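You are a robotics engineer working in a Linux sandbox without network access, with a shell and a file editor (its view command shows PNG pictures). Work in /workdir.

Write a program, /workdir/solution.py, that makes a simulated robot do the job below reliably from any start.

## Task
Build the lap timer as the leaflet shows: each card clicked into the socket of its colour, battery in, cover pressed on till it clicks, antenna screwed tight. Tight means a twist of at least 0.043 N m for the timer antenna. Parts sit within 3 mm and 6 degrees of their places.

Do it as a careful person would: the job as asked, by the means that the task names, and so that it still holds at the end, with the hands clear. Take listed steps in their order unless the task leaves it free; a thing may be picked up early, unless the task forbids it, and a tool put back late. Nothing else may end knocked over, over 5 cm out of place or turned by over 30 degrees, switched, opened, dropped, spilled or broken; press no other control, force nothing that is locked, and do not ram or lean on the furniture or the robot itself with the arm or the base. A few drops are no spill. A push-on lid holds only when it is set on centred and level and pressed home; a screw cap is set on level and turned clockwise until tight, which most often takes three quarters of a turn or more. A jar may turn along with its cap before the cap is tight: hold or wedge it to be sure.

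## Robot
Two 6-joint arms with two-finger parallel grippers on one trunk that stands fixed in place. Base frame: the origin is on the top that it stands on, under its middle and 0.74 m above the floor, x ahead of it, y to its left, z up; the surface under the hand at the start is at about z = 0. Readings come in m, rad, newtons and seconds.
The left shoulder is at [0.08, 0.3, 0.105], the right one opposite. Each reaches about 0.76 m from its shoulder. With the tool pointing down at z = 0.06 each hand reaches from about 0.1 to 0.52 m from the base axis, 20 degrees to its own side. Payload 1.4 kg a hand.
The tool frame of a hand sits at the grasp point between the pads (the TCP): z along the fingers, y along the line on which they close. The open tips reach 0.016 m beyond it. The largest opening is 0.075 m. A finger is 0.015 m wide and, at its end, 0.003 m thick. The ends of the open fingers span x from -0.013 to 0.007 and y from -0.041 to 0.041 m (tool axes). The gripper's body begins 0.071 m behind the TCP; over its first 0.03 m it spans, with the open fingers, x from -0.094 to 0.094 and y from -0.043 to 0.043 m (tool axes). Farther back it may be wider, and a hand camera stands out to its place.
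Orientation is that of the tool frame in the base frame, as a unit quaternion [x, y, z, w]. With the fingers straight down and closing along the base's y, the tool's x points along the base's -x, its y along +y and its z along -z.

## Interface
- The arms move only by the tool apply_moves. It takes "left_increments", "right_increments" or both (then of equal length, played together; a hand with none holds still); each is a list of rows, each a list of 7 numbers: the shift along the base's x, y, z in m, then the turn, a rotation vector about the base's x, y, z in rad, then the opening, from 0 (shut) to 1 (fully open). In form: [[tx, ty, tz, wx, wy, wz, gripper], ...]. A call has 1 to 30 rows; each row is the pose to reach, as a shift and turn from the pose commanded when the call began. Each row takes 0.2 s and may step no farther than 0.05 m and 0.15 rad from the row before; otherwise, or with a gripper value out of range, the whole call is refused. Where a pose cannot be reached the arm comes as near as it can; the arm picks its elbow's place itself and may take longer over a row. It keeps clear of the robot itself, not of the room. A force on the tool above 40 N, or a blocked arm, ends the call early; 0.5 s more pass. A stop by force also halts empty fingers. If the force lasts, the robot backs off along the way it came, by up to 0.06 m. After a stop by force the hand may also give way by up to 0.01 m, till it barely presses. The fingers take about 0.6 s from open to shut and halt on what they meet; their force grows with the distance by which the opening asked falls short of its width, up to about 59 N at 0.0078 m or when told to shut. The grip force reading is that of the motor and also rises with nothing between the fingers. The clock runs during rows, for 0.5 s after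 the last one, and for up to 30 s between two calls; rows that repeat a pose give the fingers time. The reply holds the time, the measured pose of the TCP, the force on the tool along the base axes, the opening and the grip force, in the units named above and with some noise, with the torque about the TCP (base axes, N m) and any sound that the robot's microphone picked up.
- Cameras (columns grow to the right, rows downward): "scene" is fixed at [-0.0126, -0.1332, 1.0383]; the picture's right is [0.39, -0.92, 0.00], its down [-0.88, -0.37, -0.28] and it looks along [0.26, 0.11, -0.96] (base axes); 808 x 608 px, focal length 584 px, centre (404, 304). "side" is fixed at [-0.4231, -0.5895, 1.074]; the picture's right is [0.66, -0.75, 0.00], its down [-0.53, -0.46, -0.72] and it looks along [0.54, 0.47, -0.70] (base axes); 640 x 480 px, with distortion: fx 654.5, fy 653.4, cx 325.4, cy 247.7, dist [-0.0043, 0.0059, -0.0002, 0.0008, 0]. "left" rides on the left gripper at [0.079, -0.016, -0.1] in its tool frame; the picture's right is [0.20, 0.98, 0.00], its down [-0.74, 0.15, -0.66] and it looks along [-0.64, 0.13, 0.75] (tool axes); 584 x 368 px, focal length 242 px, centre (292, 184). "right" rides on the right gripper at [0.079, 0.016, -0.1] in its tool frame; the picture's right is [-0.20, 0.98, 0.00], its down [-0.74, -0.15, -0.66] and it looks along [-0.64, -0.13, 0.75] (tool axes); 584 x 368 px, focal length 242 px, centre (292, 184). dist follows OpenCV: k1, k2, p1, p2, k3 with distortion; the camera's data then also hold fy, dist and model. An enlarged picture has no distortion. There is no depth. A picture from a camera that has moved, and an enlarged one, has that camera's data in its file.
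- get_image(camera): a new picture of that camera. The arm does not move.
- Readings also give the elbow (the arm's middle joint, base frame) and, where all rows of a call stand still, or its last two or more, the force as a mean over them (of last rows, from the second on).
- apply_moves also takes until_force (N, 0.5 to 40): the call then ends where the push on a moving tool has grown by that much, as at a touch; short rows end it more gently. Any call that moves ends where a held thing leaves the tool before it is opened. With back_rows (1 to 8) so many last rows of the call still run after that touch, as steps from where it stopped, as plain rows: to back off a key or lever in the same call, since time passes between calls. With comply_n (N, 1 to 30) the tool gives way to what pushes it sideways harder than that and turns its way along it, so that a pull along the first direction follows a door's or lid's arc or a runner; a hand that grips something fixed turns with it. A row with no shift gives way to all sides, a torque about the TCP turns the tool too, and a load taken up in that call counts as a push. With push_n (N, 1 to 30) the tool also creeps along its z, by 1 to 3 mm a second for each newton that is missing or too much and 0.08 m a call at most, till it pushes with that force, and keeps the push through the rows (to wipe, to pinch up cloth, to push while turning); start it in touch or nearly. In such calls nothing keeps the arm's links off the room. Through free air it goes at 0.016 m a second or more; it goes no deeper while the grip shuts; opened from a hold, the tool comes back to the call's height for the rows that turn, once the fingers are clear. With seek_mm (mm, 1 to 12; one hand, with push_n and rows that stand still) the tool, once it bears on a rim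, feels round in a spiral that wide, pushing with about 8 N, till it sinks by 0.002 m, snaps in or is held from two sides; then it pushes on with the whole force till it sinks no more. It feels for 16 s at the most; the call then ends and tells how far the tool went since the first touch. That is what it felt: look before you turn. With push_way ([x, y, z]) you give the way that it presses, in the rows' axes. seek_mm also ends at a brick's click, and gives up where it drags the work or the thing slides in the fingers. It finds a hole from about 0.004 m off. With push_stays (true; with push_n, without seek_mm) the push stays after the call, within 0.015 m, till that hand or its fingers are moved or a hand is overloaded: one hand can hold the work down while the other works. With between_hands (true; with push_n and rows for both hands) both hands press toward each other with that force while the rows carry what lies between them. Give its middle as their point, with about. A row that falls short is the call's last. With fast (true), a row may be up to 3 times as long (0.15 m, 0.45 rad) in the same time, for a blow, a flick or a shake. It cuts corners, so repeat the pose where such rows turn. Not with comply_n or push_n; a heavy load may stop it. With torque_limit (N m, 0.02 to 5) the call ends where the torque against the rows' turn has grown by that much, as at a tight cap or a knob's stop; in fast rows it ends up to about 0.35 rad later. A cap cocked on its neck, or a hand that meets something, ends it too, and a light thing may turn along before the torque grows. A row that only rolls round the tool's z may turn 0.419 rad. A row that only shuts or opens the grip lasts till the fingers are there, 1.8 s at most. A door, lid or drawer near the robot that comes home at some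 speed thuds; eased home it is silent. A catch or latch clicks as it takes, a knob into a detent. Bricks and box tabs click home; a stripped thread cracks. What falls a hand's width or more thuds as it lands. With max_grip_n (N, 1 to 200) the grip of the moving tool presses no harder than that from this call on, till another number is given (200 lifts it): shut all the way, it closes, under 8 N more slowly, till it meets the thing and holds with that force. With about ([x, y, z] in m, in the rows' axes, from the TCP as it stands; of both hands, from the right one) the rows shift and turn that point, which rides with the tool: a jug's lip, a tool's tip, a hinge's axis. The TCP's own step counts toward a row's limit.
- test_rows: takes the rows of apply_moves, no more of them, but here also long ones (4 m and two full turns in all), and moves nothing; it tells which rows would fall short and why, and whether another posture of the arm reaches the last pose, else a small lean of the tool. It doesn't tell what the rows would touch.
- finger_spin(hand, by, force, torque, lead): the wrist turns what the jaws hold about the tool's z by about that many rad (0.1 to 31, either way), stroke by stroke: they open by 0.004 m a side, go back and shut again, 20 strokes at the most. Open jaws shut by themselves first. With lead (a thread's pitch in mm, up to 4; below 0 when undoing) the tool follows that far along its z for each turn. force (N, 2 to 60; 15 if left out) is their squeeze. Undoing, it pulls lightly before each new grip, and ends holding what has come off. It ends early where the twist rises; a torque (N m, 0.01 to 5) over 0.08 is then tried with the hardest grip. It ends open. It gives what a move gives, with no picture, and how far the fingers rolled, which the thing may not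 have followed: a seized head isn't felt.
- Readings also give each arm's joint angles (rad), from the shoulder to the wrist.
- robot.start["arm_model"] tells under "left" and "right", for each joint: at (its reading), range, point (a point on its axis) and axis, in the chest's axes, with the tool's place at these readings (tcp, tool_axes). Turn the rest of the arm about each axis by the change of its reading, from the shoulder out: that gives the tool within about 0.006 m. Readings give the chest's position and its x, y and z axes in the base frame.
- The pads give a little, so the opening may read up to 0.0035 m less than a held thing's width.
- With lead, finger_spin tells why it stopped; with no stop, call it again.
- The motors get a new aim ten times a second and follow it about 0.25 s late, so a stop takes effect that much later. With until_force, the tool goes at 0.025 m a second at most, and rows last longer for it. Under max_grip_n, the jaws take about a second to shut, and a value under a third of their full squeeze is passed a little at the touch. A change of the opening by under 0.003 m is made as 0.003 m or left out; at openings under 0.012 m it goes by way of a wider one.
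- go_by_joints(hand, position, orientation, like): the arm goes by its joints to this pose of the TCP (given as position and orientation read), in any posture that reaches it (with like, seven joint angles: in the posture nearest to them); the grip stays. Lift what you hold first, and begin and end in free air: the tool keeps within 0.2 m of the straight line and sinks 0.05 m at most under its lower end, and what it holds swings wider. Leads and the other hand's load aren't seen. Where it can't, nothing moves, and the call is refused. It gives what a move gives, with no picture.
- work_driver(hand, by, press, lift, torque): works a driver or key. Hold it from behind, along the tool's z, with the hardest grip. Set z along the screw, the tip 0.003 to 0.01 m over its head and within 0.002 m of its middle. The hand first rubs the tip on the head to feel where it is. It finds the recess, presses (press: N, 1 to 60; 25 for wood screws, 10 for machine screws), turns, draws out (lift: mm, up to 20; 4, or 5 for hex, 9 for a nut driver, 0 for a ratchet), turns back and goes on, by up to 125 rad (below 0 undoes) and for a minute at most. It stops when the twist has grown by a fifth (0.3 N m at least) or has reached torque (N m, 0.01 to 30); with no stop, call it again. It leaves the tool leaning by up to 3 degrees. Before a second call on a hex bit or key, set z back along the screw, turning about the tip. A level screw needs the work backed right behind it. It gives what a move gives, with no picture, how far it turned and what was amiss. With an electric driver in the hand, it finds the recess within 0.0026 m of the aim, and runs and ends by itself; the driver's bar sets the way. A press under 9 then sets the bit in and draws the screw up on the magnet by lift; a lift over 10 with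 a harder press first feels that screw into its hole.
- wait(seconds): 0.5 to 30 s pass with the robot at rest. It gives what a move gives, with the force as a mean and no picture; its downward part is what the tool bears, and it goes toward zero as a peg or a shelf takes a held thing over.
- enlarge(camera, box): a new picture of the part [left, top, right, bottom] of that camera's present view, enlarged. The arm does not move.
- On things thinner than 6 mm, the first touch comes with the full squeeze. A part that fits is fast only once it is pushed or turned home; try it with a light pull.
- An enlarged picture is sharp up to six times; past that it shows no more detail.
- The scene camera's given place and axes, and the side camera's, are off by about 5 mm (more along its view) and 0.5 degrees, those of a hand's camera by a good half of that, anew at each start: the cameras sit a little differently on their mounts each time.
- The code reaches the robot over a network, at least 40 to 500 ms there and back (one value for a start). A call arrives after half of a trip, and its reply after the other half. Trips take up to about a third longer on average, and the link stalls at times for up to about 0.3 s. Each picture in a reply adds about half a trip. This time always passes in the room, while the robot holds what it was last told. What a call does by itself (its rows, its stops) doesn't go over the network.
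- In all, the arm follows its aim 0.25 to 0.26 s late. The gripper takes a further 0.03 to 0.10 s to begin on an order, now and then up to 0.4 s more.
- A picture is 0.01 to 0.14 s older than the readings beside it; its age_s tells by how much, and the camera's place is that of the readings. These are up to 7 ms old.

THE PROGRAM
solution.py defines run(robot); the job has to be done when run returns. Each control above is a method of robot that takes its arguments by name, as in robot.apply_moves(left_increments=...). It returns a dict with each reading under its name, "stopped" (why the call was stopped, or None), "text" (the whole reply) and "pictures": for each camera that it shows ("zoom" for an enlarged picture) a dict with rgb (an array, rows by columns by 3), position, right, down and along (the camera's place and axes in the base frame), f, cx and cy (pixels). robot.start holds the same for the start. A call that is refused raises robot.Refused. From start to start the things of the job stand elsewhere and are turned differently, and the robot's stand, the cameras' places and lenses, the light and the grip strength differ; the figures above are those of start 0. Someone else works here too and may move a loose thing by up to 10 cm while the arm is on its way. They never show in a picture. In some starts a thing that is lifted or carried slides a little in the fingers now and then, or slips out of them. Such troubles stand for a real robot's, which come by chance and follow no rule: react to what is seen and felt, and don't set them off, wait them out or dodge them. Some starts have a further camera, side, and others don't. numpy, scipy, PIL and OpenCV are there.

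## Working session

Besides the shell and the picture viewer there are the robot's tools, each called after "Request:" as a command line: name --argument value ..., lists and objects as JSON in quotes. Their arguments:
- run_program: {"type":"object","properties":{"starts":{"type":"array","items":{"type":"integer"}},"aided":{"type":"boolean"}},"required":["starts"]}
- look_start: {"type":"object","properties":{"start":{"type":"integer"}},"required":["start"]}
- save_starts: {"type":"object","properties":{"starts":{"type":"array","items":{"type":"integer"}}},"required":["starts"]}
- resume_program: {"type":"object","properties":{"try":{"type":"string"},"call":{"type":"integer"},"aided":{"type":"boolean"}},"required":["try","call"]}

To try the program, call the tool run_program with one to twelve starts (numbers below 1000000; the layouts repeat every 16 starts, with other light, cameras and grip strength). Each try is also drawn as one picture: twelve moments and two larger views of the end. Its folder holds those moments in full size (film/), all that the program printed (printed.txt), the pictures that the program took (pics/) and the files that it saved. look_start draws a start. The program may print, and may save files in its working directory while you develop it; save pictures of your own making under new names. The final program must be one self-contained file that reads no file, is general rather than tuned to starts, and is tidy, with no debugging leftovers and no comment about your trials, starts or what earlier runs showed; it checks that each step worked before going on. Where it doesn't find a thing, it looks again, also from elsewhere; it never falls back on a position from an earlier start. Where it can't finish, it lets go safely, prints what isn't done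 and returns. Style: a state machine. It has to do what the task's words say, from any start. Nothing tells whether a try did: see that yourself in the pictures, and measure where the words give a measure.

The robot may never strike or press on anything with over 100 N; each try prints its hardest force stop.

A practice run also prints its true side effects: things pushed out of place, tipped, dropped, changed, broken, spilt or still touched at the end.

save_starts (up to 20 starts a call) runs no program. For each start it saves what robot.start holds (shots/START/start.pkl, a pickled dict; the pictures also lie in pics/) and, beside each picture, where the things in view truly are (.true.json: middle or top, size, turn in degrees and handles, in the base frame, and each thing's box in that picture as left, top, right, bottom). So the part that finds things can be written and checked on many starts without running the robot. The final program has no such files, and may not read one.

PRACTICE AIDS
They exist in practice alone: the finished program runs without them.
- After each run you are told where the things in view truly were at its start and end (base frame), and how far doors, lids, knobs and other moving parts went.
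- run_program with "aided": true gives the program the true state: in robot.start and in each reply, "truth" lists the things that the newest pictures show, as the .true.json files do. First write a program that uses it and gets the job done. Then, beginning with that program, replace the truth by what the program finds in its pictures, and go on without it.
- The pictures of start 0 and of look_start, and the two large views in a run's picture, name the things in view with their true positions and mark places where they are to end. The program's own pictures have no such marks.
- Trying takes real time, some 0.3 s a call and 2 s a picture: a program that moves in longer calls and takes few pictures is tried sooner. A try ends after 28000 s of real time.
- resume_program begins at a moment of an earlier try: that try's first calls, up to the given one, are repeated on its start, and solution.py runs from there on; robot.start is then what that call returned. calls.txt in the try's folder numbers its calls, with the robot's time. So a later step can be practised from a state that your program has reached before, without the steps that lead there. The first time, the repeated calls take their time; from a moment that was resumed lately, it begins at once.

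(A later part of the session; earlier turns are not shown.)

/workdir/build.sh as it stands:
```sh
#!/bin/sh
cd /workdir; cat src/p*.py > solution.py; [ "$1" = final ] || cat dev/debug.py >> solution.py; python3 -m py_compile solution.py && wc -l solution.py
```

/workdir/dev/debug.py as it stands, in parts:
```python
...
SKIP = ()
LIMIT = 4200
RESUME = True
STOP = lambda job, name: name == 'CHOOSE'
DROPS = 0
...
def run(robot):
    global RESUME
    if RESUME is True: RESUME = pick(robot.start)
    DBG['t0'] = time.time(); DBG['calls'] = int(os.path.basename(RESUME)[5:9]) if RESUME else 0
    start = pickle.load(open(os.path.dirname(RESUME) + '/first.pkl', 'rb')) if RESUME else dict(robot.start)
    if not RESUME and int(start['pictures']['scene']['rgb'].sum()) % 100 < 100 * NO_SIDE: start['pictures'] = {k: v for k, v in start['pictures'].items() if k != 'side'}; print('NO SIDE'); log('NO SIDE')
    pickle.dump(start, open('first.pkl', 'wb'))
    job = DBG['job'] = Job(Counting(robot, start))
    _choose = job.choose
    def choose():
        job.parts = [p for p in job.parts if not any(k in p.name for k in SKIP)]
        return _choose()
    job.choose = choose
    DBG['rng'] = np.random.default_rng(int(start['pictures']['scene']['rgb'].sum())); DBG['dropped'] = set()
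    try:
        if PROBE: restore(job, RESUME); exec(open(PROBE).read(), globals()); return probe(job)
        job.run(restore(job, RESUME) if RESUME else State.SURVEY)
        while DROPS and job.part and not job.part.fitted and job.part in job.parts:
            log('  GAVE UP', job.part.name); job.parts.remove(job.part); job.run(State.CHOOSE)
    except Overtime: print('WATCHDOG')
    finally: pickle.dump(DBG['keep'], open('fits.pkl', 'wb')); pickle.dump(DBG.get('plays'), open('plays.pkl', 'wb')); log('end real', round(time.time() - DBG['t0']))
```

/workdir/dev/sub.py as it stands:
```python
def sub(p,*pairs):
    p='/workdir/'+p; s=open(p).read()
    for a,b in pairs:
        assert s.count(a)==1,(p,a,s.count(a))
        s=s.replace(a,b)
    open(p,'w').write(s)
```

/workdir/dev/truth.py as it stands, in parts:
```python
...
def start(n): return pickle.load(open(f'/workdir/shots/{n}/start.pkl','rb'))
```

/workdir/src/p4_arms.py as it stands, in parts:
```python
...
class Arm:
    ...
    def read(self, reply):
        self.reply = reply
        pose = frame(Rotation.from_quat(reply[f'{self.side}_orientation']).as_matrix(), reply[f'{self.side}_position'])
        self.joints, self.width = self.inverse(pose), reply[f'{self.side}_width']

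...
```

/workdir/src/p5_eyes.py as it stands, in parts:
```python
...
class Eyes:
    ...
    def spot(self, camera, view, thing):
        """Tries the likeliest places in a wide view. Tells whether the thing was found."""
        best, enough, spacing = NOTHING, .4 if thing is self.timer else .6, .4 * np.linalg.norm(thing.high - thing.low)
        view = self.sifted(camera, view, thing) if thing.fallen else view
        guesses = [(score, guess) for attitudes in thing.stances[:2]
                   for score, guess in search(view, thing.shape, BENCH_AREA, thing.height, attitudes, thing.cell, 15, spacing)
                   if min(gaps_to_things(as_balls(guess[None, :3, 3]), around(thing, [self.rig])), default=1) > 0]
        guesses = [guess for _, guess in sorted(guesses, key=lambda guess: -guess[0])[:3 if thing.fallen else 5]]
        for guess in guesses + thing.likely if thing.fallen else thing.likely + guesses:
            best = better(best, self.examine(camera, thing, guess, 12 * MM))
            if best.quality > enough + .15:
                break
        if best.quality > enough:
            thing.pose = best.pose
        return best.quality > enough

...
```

```bash
cd /workdir; cat src/p3*.py; cat src/p6*.py
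```

```text
# ------------------------------------------------------------------------------------------ things

CARD_COLOURS = ('red', 'yellow', 'green', 'blue', 'white')
SOCKET_TOP = 20.6
STUD_X = -109.5
NUT_Z, NUT_WIDTH = -34.5, 12.4  # of the antenna
LEAFLET_LEAN = .42


def socket_x(colour):
    return -66.8 + 26 * CARD_COLOURS.index(colour)


def half_width(colour):
    return 18.5 if colour == 'white' else 15


def walls(x, y, z, thickness, paint, radius):
    """Four walls round the opening x by y."""
    long = (x[0] - thickness, x[1] + thickness)
    return [box(*spans, z, paint, radius) for spans in (
        (long, (y, y + thickness)), (long, (-y, -y - thickness)),
        ((x[0], long[0]), (-y, y)), ((x[1], long[1]), (-y, y)))]


def timer_shape():
    """The fixed base. Its x runs from the antenna's stud to the battery bay."""
    solids = [box((-130.4, 130.4), (-37.8, 37.8), (0, 4), 'grey', .3),
              box((-84.8, 103.1), (-22.1, 22.1), (4, 11), 'board', outlined=False),
              box((-121.8, -89.6), (-15.8, 15.8), (4, 7.3), 'black', .5),
              box((107.8, 121.8), (-15.8, 15.8), (4, 7.3), 'black', .5),
              lathe([(7.7, 7.8), (7.7, 17.4)], 'black', .5, STUD_X),
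              lathe([(5, 17.9), (5, 21)], 'gold', x=STUD_X, outlined=False),
              lathe([(3, 21), (3, 26)], 'gold', x=STUD_X, outlined=False)]
    solids += walls((-84.8, 103.1), 22.1, (4, 16.5), 4.8, 'black', .8)
    solids += walls((-84.8, 103.1), 22.1, (11, SOCKET_TOP), 1.7, 'black', .3)
    for colour in CARD_COLOURS:
        x, y = socket_x(colour), half_width(colour) + .1
        solids.append(box((x - 5.1, x + 5.1), (-y, y), (11, SOCKET_TOP), colour, .5))
    for end, inward in ((52.2, 1), (99.1, -1)):
        solids.append(box((end, end - 2 * inward), (-14.6, 14.6), (11, 19.7), 'black', .2))
        solids += [box((end, end + 12 * inward), (12.6 * s, 14.6 * s), (11, 19.7), 'black', .2) for s in (1, -1)]
    return Shape(solids)


def rig_shape():
    """The thrust rig of the next job: a yellow guard over a dark plate."""
    ring = [(66 * np.cos(a), 66 * np.sin(a)) for a in np.arange(17) * np.pi / 8]
    bars = [Solid([(x * k, y * k, z) for x, y in pair for k in (.94, 1.05) for z in (2, 8)], 'yellow', outlined=False)
            for pair in zip(ring, ring[1:])]
    return Shape(bars + [box((-72, 72), (-104, 104), (-100, -94), 'black', outlined=False)])


def yaws(step, span=360):
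    return [turn(Z, angle * DEG) for angle in np.arange(0, span, step)]


def rolled(axis, angle, rise, step):
    """Attitudes, a step apart in heading, of a thing that has rolled about one of its axes and so risen by some mm."""
    return [shift(z=rise) @ yaw @ turn(axis, angle * DEG) for yaw in yaws(step)]


def from_above(height):
    """Tool poses on a part that close across it, with the pads' middle at a height."""
    return [shift(z=height) @ yaw @ turn(Y, (180 + tilt) * DEG) @ shift(-1, 0, -9) for tilt in (0, 12, -12) for yaw in yaws(180)]


class Thing:
    """Something on the bench. Blocks are boxes (x, y, z spans) that the hands must keep out of; it rests
    in one of the attitudes with its origin at the height."""

    def __init__(self, name, shape, blocks, attitudes=(), height=0, cell=0):
        self.name, self.shape, self.attitudes = name, shape, attitudes
        self.blocks, self.height, self.cell = np.array(blocks, float) * MM, height * MM, cell * MM
        self.low, self.high = self.blocks[:, :, 0].min(0), self.blocks[:, :, 1].max(0)
        self.pose, self.last_seen = None, np.array([.25, 0, 0])
        self.tumbled, self.berths, self.fitted, self.fallen = [], [], False, False

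    def lose(self, near, fallen=True):
        """Forgets where it is, except that it should be near a pose."""
        self.pose, self.last_seen, self.fallen = None, np.r_[near[:2, 3], 0], self.fallen or fallen

    def bulk(self):
        return Shape([box(*spans, 'black', outlined=False) for spans in self.blocks / MM])

    @property
    def likely(self):
        """The poses that it has in its berths, which are (thing, pose on that thing)."""
        return [host.pose @ pose for host, pose in self.berths if host.pose is not None]

    @property
    def stances(self):
        """The groups of attitudes in which to look for it."""
        return [self.attitudes] + (self.tumbled if self.fallen else [])


# A part without a chamfer goes in corner first: the corner dips to a depth, starting so far inward of its place,
# and slides beyond that place (mm), while the part leans along and across (degrees).
Tuck = namedtuple('Tuck', 'depth inward beyond along across')


class Part(Thing):
    """A thing to be fitted. Seats are its equally good final poses on the timer, which it first touches when
    it is engage mm short of them. The fingertips reach bite mm below its top; squeeze and push are in newtons.
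    Takings are the left tool's poses, the plainest first, on a part that it takes from the right hand. Tumbled
    are the groups of attitudes that it may have after a fall."""

    def __init__(self, kind, *thing, seats, engage, bite, squeeze, push, takings, tumbled, tuck=None):
        super().__init__(*thing)
        self.kind, self.seats, self.engage, self.bite = kind, seats, engage, bite
        self.squeeze, self.push, self.tuck, self.takings, self.tumbled = squeeze, push, tuck, takings, tumbled

    def width(self, direction):
        """Its size along whichever of its axes is nearest to a direction."""
        return (self.high - self.low)[np.abs(direction).argmax()]


def make_card(colour):
    """The card's x points to its connector and its z out of a labelled face."""
    y, label = half_width(colour), 'black' if colour == 'white' else 'grey'
    shape = Shape([box((-13.5, 13.5), (-y, y), (-5.5, 5.5), colour, 1.3),
                   box((-3.5, 10.4), (4 - y, y - 4), (5.3, 5.7), label),
                   box((-3.5, 10.4), (4 - y, y - 4), (-5.3, -5.7), label),
                   box((13.5, 20.9), (3 - y, y - 3), (-2, 2), 'green' if colour != 'green' else 'gold', outlined=False)])
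    blocks = [((-13.5, 13.5), (-y, y), (-5.5, 5.5)), ((13.5, 20.9), (3 - y, y - 3), (-2, 2))]
    leans = [(X, (90,)), (Y, (90, -90)), (X, (30, 60, -30, -60)), (Y, (30, 60, -30, -60))]
    return Part('card', f'{colour} card', shape, blocks, yaws(15), 5.5, 2, engage=7.4, bite=9.5, squeeze=30, push=20,
                seats=[shift(socket_x(colour), 0, SOCKET_TOP + 13.5) @ turn(Y, 90 * DEG)],
                takings=[shift(-6.5, -1) @ turn(Y, 90 * DEG) @ turn(Z, -90 * DEG) @ turn(Y, tilt * DEG) @ shift(z=-7)
                         for tilt in (0, 8, 14, 20)],
                tumbled=[[attitude for angle in angles for attitude in rolled(axis, angle, 8, 20)] for axis, angles in leans])


def make_battery():
    """Its white band goes over the top, but not round the bottom."""
    shape = Shape([box((-23, 23), (-12, 12), (-11, 11), 'purple', 2),
                   box((-7, 7), (-12.2, 12.2), (-8.2, 11.2), 'white', 0)])
    return Part('battery', 'battery', shape, [((-23, 23), (-12, 12), (-11, 11))], yaws(15, 180), 11, 2.5,
                engage=8.7, bite=11, squeeze=35, push=12, tuck=Tuck(6, 4.5, -5, 7, 11),
                seats=[shift(75.65, 0, 22) @ yaw for yaw in yaws(180)], takings=from_above(7),
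                tumbled=[rolled(X, 90, 1, 15), rolled(X, 180, 0, 15), rolled(Y, 90, 12, 15)])


def make_cover():
    vents = [box((x - 1.5, x + 1.5), (-16, 16), (18.3, 18.7), 'dark') for k in range(6) for x in (51.5 + 7 * k, -51.5 - 7 * k)]
    hollow = box((-96.8, 96.8), (-24.8, 24.8), (-18.7, -18.3), 'dark')
    shape = Shape([box((-99, 99), (-27, 27), (-18.5, 18.5), 'orange', 1), hollow] + vents)
    return Part('cover', 'cover', shape, [((-99, 99), (-27, 27), (-18.5, 18.5))], yaws(5, 180), 18.5, 4,
                engage=4.1, bite=22, squeeze=45, push=22, tuck=Tuck(3.5, -2, 3.5, 1.2, 3.5),
                seats=[shift(9.1, 0, 35) @ yaw for yaw in yaws(180)], takings=from_above(3.5),
                tumbled=[rolled(X, 90, 8.5, 5), rolled(X, 180, 0, 5)])


def make_antenna(holder):
    shape = Shape([lathe([(2.55, 19), (8.3, 25)], 'black'), lathe([(5.8, 24.5), (5.8, 38.5)], 'black', 2.5),
                   lathe([(2.55, -26), (2.55, 19)], 'black'),
                   lathe([(6.2, -40.5), (6.2, -28.5)], 'gold', .5), lathe([(6, -28), (3, -25)], 'gold')])
    part = Part('antenna', 'antenna', shape, [((-8.3, 8.3), (-8.3, 8.3), (-41, 41))], [np.eye(4)], 45, 1.5,
                engage=6, bite=17, squeeze=25, push=3, seats=[shift(STUD_X, 0, 61) @ yaw for yaw in yaws(20)],
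                takings=[shift(z=40) @ turn(Y, 180 * DEG) @ turn(Z, -90 * DEG)],
                tumbled=[rolled(Y, -88, -37.7, 6)])
    part.berths = [(holder, shift(x, 0, 45)) for x in (-97.5, 97.5)]
    return part


def make_timer():
    blocks = [((-130.4, 130.4), (-37.8, 37.8), (-2, 4)), ((-122, 122), (-15.8, 15.8), (4, 7.3)),
              ((-89.6, 107.8), (-26.9, 26.9), (4, SOCKET_TOP)), ((STUD_X - 8.2, STUD_X + 8.2), (-8.2, 8.2), (4, 26))]
    return Thing('timer', timer_shape(), blocks, yaws(5, 180), 2, 5)


def make_holder():
    blocks = [((-112, 112), (-26, 26), (0, 4)), ((-100, 100), (-19, 19), (4, 13))]
    return Thing('holder', Shape([box((-112.3, 112.3), (-25.7, 25.7), (0, 4), 'grey', .5)]), blocks, yaws(5, 180), 0, 5)


def make_rig():
    blocks = [((-74, 74), (-106, 106), (-100, -70)), ((-70, 70), (-94, 94), (-70, 24))]
    return Thing('thrust rig', rig_shape(), blocks, [np.eye(4)], 100, 4)


def make_leaflet():
    """A sheet that leans back from its foot."""
    blocks = [((LEAFLET_LEAN * z - 4, 200), (-222, 222), (z, z + 55)) for z in range(0, 275, 55)]
    return Thing('leaflet', None, blocks, [turn(Z, angle * DEG) for angle in range(-9, 10, 2)])


def make_stand():
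    """The robot's camera pole, and the feet of its arms with the room that it keeps round them."""
    blocks = [((-x, x), (-y, y), (0, top)) for x, y, top in ((52, 28, 60), (28, 52, 60), (44, 44, 130))]
    blocks += [((-30 - .37 * z, 55 - .37 * z), (-30, 30), (z, z + 80)) for z in range(130, 600, 80)]
    blocks += [(x, (y - half, y + half), (0, top)) for y in (300, -300)
               for x, half, top in (((9, 111), 119, 28), ((30, 90), 111, 58), ((15, 105), 50, 62))]
    stand = Thing('stand', None, blocks)
    stand.pose = np.eye(4)
    return stand


def make_fence():
    """Room for whatever may stand, as yet unseen, on the bench to the right of its origin."""
    return Thing('fence', None, [((130, 700), (-700, 0), (0, 130)), ((410, 700), (-700, 0), (130, 275))])


def finger_solids(width):
    """Both fingers in the tool frame, for an opening in metres."""
    levels = [(14.7, -5.3, 7.5, 0, 3), (-10, -24.3, 8.3, 0, 6.4), (-40, -53, 9.2, 2.5, 17.5), (-68, -88, 11, 4, 30)]
    solids = []
    for side in (1, -1):
        rings = [[(x, side * (width / 2 / MM + y), z) for x, y in ((back, inner), (front, inner), (front - 1, outer), (back / 2, outer))]
                 for z, back, front, inner, outer in levels]
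        solids += [Solid(rings[k] + rings[k + 1], 'black', outlined=k < 2) for k in range(3)]
    return solids


def hand_shape(width):
    return Shape(finger_solids(width) + [box((-90, 8), (-55, 55), (-200, -68), 'black', outlined=False)])


# ------------------------------------------------------------------------------------------- plans

DOWN = turn(Y, np.pi)
HOVER = 40  # mm above a grip from which the hand looks and comes down
STANDOFF = 45  # mm between the hands before and after a part changes over
TAKING_PLAY = 15 * MM  # how much wider than the part the left hand opens for that

# Tool is where the hand closes, on a part of that width; direct tells that the part need not be laid down again.
# With a sweep the hand does not close there, but moves by it and so pushes the part along the bench.
Grip = namedtuple('Grip', 'score arm tool opening in_hand width direct sweep', defaults=[None] * 4)


def stroke(pose, heights):
    return [shift(z=height) @ pose for height in heights]


def overlook(grip):
    """The tool's pose and opening from which the hand looks at the part. Narrow fingers would hide it."""
    return (shift(z=HOVER) @ grip.tool, grip.opening) if grip.sweep is None else (shift(z=2 * HOVER) @ grip.tool, 60 * MM)


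def lead_in(part):
    """How high above its seat a part is carried in, mm."""
    return 25 if part.kind == 'antenna' else 48


class Planner:
    """Chooses grips and places that the arms reach without touching anything else."""

    def __init__(self, left, right, timer, things):
        self.left, self.right, self.timer, self.things = left, right, timer, things
        self.rng, self.avoided = np.random.default_rng(0), []

    def avoid(self, grip):
        """Counts against a grip that has not worked."""
        self.avoided.append(grip)

    def reaches(self, part, in_hand):
        """The seats that the left hand reaches with a part held like this: (room, roll, pose). The room is that
        to its own arm or, with a margin, to loose things."""
        loose = [thing for thing in around(part, self.things) if isinstance(thing, Part) and not thing.fitted]
        for seat in part.seats:
            tool = self.timer.pose @ seat @ inv(in_hand)
            qs = self.left.solve(stroke(tool, (-3, lead_in(part))), spare=.04)
            if qs is not None and (part.kind != 'antenna' or tool[:3, X] @ self.timer.pose[:3, X] < .3):
                hand, _, upper_arm = self.left.balls(qs, opening=30 * MM)
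                room = min(gap_between(hand, upper_arm), min(gaps_to_things(hand, loose), default=.1) - 5 * MM)
                yield room, np.abs(qs[:, 5]).max(), self.timer.pose @ seat

    def seat_for(self, part, in_hand):
        """The seat that the left hand reaches best with a part held like this, or None."""
        options = [(50 * min(room, .04) - roll, seat) for room, roll, seat in self.reaches(part, in_hand) if room > -5 * MM]
        return max(options, key=lambda option: option[0])[1] if options else None

    @staticmethod
    def takings_from(part, in_hand):
        """The ways to take a part from the right hand in which the hands stand at least square to each other, and
        the fingers either cross or keep well apart."""
        giver, found = hand_balls(part.width(in_hand[Y, :3]), -1), []
        for taking in part.takings:
            tool, taker = in_hand @ taking, hand_balls(part.width(taking[:3, Y]) + TAKING_PLAY, 1)
            if tool[Z, Z] < .1 and (abs(tool[Y, X]) > .9 and tool[X, Z] < -.8 or
                                    gap_between(giver[None], np.c_[carry(tool, taker[:, :3]), taker[:, 3]][None]) > 9 * MM):
                found.append(taking)
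        return found

    def taking_for(self, part):
        """The plainest way for the left hand to take a part that leaves it room enough at the seat."""
        return max(self.takings_from(part, self.right.in_hand) or part.takings,
                   key=lambda taking: min(max([-1] + [room for room, *_ in self.reaches(part, inv(taking))]), 18 * MM))

    def is_direct(self, arm, part, in_hand):
        """Whether a part held like this can go on toward its seat without being laid down."""
        if arm is self.right:
            return bool(self.takings_from(part, in_hand))
        if part.kind == 'card':
            square = in_hand[Z, X] > .85 and abs(in_hand[Y, Z]) > .9
        elif part.kind == 'antenna':
            square = -in_hand[Z, Z] > .99
        else:
            square = -in_hand[Z, Z] > .95 and abs(in_hand[Y, Y]) > .9 and abs(in_hand[X, 3]) < 12 * MM
        return square and self.seat_for(part, in_hand) is not None

    @staticmethod
    def tool_poses(part, pose, plain):
        """Ways to close on a resting part from above: (cost, tool, the part's pose once held, width)."""
        level = levelled(pose, pose[Z, 3])
        leans = apart(level, pose)[1] > 4 * DEG
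        up = np.abs(level[Z, :3]).argmax()
        low, high = part.blocks[0].T
        bite = min(part.bite * MM, high[up] - low[up] - 1.5 * MM)
        slides = {'card': (4.5,), 'cover': (0, -30, 30)}.get(part.kind, (0,))
        by_knob, by_nut = part.kind == 'antenna' and up == Z, part.kind == 'antenna' and up != Z
        for base, yaw in itertools.product((pose, level) if leans else (level,), yaws(20 if by_knob else 90)):
            axes = base[:3, :3] @ level[:3, :3].T @ (turn(Z, heading(level, up)) @ yaw @ DOWN)[:3, :3]
            closing = np.abs(axes[:, Y] @ base[:3, :3]).argmax()
            width = (part.high - part.low)[closing]
            if width > FULL_OPENING - 12 * MM:
                continue
            for slide, tilt, rise in itertools.product(slides, (0,) if plain else (0, -12, 12, -24, 24, -34, 34), (0,) if plain else (0, 2, 4)):
                middle = (part.low + part.high) / 2
                if closing != X and up != X:
                    middle[X] = slide * MM
                if by_nut:
                    middle[Z], width = NUT_Z * MM, NUT_WIDTH * MM
                pad = frame(axes, carry(base, middle)) @ turn(Y, tilt * DEG)
                reach = max(6.7 * np.cos(tilt * DEG) + 6.5 * abs(np.sin(tilt * DEG)), TIPS - 9) * MM
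                lift = (part.high - part.low)[up] / 2 - bite + reach + rise * MM
                tool = frame(origin=-lift * axes[:, Z]) @ pad @ shift(-1, 0, -9)
                cost = .04 * abs(tilt) + .6 * rise + .03 * abs(slide) + .7 * (closing == X and not by_knob) + leans * (base is level)
                yield cost, tool, base, width

    def grips(self, part, pose, arms, plain=False, direct_only=False):
        found = []
        for cost, tool, base, width in self.tool_poses(part, pose, plain):
            for arm in arms:
                qs = arm.solve(stroke(tool, (0, 8, 20, HOVER)))
                direct = qs is not None and self.is_direct(arm, part, inv(tool) @ base)
                if qs is None or direct_only and not direct:
                    continue
                for gap, extra in ((7 * MM, 0), (3.5 * MM, 1)):
                    room = arm.clearance(qs, opening=width + 2 * gap, ignore=[part], alone=True) / MM
                    room = min(room, arm.clearance(qs[-1], opening=width + 2 * gap, ignore=[part], alone=True) / MM / 3)
                    if room > .5:
                        score = min(room, 5) + min(arm.spare(qs), .2) * 5 - cost - extra + 4 * direct * (room > 1.2)
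                        found.append(Grip(score, arm, tool, width + 2 * gap, inv(tool) @ base, width, direct))
                    if room > 4:
                        break
        return found

    def sweeps(self, part):
        """Shifts that slide a part freely along the bench to where it can be gripped: (merit there, shift)."""
        points, level = carry(part.pose, surface(part)), levelled(part.pose, 0)
        if points[:, Z].min() > 3 * MM or points[:, Z].max() > 45 * MM:
            return
        for yaw, length in itertools.product(yaws(45), (35, 70, 105)):
            step = (turn(Z, heading(level, np.abs(level[Z, :3]).argmax())) @ yaw)[:3, X] * length * MM
            gaps = np.array([gaps_to_things(as_balls(points + share * step), around(part, self.things)) for share in np.linspace(0, 1, 9)])
            end = frame(origin=step) @ part.pose
            if np.all(gaps >= np.minimum(gaps[0] - MM, 8 * MM)) and end[X, 3] > 20 * MM and abs(end[Y, 3]) < .48:
                grips = self.grips(part, end, (self.left, self.right), plain=True)
                if grips:
                    yield min(max(grip.score for grip in grips), 6) + 100 * min(gaps[-1].min(), .04), step

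    def nudges(self, part):
        """Ways to push a part out of a tight place with the fingertips."""
        points, opening, found = carry(part.pose, surface(part)), 4 * MM, []
        leans = [(X, 0), *itertools.product((X, Y), (-15, 15, -30, 30))]
        for (merit, step), arm, aside, yaw, (axis, tilt) in itertools.product(
                self.sweeps(part), (self.left, self.right), (0, -6, 6), yaws(30), leans):
            ahead = step / np.linalg.norm(step)
            tool = turn(Z, np.arctan2(ahead[Y], ahead[X])) @ shift(y=aside) @ yaw @ DOWN @ turn(axis, tilt * DEG) @ shift(-1, 0, -TIPS)
            tool[:3, 3] += (*points.mean(0)[:2], 4 * MM)
            balls = hand_balls(opening, arm.sign)
            centres = carry(tool, balls[:, :3])
            low = centres[:, Z] - balls[:, 3] < points[:, Z].max()
            tool[:3, 3] -= ahead * ((centres @ ahead + balls[:, 3])[low].max() - (points @ ahead).min() + 5 * MM)
            qs = arm.solve(stroke(tool, (2 * HOVER, HOVER, 20)) + [frame(origin=share * step) @ tool for share in np.linspace(0, 1, 6)])
            if qs is None:
                continue
            gaps = arm.gaps(qs, opening=opening, ignore=[part], alone=True) / MM
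            if gaps.min() > 2 and arm.clearance(qs[0], opening=60 * MM, alone=True) > 5 * MM:
                cost = .01 * abs(tilt) + .04 * abs(aside) + .5 * abs(yaw[X, X] * yaw[X, Y])
                found.append(Grip((merit + min(*gaps[:-3], 12)) / 8 - 2.5 - cost, arm, tool, opening, sweep=step))
        return found

    def best_grip(self, part):
        """The best grip or, for want of a good one, nudge, with a leaning toward one that a hand is already over."""
        def merit(grip):
            distance, angle = apart(grip.arm.tool, overlook(grip)[0])
            tried = sum(other.arm is grip.arm and np.all(np.less(apart(other.tool, grip.tool), (15 * MM, 10 * DEG))) for other in self.avoided)
            return grip.score + (distance < 30 * MM and angle < 20 * DEG) - 3 * tried

        def ranking():
            grips = sorted(self.grips(part, part.pose, (self.left, self.right)), key=merit, reverse=True)
            yield from (grip for grip in grips if merit(grip) > 0)
            yield from sorted([grip for grip in grips if merit(grip) <= 0] + self.nudges(part), key=merit, reverse=True)

        for grip in ranking():
            way = stroke(grip.tool, (HOVER, 20, 8, 0))
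            way += [] if grip.sweep is None else [frame(origin=share * grip.sweep) @ grip.tool for share in (.25, .5, .75, 1)]
            if not grip.arm.meets_body(grip.arm.solve(way, spare=0), grip.opening):
                return grip
            self.avoid(grip)
        raise Trouble(f'no hand can get at the {part.name}')

    def free_place(self, arm):
        """Where the arm can set down what it holds so that it can be taken up directly: the tool's pose."""
        part, rng, options = arm.held, self.rng, []
        resting = frame(levelled(DOWN @ arm.in_hand, 0)[:3, :3])
        topples = part.kind == 'card' and abs(resting[Z, Z]) < .5
        if topples:
            resting = turn(X, 40 * DEG) @ resting
        resting[Z, 3] = -carry(resting, surface(part))[:, Z].min()
        for attempt in range(3000):
            place = frame(origin=(rng.uniform(.1, .42), rng.uniform(-.2, .2), 0))
            pose = place @ turn(Z, rng.uniform(-np.pi, np.pi)) @ resting
            tool = pose @ inv(arm.in_hand)
            room = min(gaps_to_things(as_balls(carry(pose, surface(part))), around(part, self.things)))
            qs = arm.solve(stroke(tool, (0, 15, HOVER)), spare=.1) if room > (30 if topples else 12) * MM else None
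            if qs is None or arm.clearance(qs[1:], alone=True) < 8 * MM:
                continue
            grips = [] if topples else self.grips(part, pose, (self.left, self.right), plain=True, direct_only=True)
            merit = max((grip.score for grip in grips), default=-20 * abs(place[Y, 3]))
            options.append((merit + 50 * min(room, .04) - 2 * apart(tool, arm.tool)[0], tool))
            if len(options) > 150 or len(options) > 40 and max(option[0] for option in options) > 10:
                break
        if not options:
            raise Trouble(f'there is no place to lay the {part.name} down')
        return max(options, key=lambda option: option[0])[1]

    def meeting(self, hold):
        """Postures of the right and the left arm for passing what the right hand holds to a hold on it. The hands
        lean toward each other about alike, and stay low."""
        left, right, rng, options = self.left, self.right, self.rng, []
        passing = inv(right.in_hand @ hold)
        alike = frame(Rotation.align_vectors([(0, 1, 0)], [passing[:3, Z] - (0, 0, 1)])[0].as_matrix())
        for attempt in range(9000):
            place = shift(*rng.uniform((230, -45, 65), (340, 105, 115 + attempt / 45)))
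            taking = place @ twist(np.r_[0, 0, 0, rng.normal(0, .3, 3)]) @ turn(Y, rng.uniform(-np.pi, np.pi)) @ alike
            lefts = left.solve([taking @ shift(z=-STANDOFF), taking], spare=.1)
            rights = right.solve([taking @ passing, taking @ passing @ shift(z=-STANDOFF)], spare=.1)
            if rights is None or lefts is None or min(right.clearance(rights, alone=True), left.clearance(lefts, alone=True)) < 18 * MM:
                continue
            options.append((min(right.spare(rights), left.spare(lefts), .3) - 3 * taking[Z, 3], rights[0], lefts[0]))
            if len(options) == 60:
                break
        if not options:
            raise Trouble('there is no room for the hands to meet')
        return max(options, key=lambda option: option[0])[1:]

    def tucks(self, part, seat):
        """Ways for the left tool, the roomiest first, that dip one corner of the part past the rim, slide it into
        its place and then level the part."""
        left, (dip, inward, beyond, along, across), options = self.left, part.tuck, []
        place = frame(self.timer.pose[:3, :3], seat[:3, 3])
        steps = (1, inward, -3), (1, inward, dip), (1, beyond, dip + .5), (0, .6 * beyond, dip + 1)
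        for side in (1, -1):
            corner = frame(origin=(part.high[X], side * part.high[Y], part.low[Z]))
            way = [place @ shift(-offset, -side * offset, part.engage - depth) @ corner @ turn(Y, lean * along * DEG)
                   @ turn(X, -side * lean * across * DEG) @ inv(corner) @ inv(place) @ seat @ inv(left.in_hand)
                   for lean, offset, depth in steps]
            qs = left.solve(way, spare=.02)
            if qs is not None:
                options.append((left.gaps(qs)[-2:].min(), way))
        return [way for room, way in sorted(options, key=lambda option: -option[0]) if room > 0]

    def lookout(self, part, seat):
        """A posture from which the right camera sees a seat from the battery's end, or None."""
        if part.kind == 'antenna':
            return None
        bearing = heading(self.timer.pose, Z) / DEG
        found = vantages(self.right, seat[:3, 3], (.18, .45), (bearing - 35, bearing + 35), (28, 42), count=60)
        tucks = self.tucks(part, seat)[:1] if part.tuck else []
        tools = stroke(seat @ inv(self.left.in_hand), (0, 35)) + [tool for way in tucks for tool in way]
        busy = np.hstack(self.left.balls(self.left.solve(tools, spare=0)))
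        found = [q for q in found if gap_between(busy, np.hstack(self.right.balls(q))) > 2 * ELBOW_ROOM]
        return min(found, key=lambda q: apart(self.right.forward(q) @ self.right.mount, seat)[0], default=None)
```

```bash
cd /workdir; python3 - <<'E'
exec(open('dev/sub.py').read())
sub('src/p5_eyes.py',("for guess in guesses + thing.likely if thing.fallen else thing.likely + guesses:","for guess in thing.likely + guesses:"))
sub('dev/debug.py',("RESUME = True","RESUME = None"),("STOP = lambda job, name: name == 'CHOOSE'","STOP = None"),("LIMIT = 4200","LIMIT = 2500\nFORCED = (65, 69, 73, 75, 77, 78)"),
("    global RESUME\n","""    global RESUME, DROPS, SKIP
    for n in FORCED:
        if np.allclose(pickle.load(open(f'/workdir/shots/{n}/start.pkl', 'rb'))['pictures']['scene']['position'], robot.start['pictures']['scene']['position'], atol=1e-5): DROPS, SKIP = 1 / 28, ('card',); print('FORCED', n)
"""))
E
./build.sh; python3 - <<'E'
import pickle,numpy as np
for n in (65,69,73,75,77,78,66,82,67,71,79,74):
    print(n, pickle.load(open(f'/workdir/shots/{n}/start.pkl','rb'))['pictures']['scene']['position'])
E
```

```text
2108 solution.py
65 [-0.0872 -0.2016  0.9768]
69 [-0.1227 -0.0398  1.0355]
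73 [0.0451 0.1404 0.9751]
75 [-0.0621 -0.0535  1.0225]
77 [ 0.085  -0.0933  1.0084]
78 [ 0.1871 -0.3848  1.3088]
66 [-0.0623 -0.0553  1.07  ]
82 [ 0.2501 -0.0034  1.4447]
67 [0.3128 0.2325 1.4798]
71 [ 0.1781 -0.0485  1.0521]
79 [ 0.3321 -0.1234  1.0562]
74 [-0.0409 -0.0082  1.0122]
```

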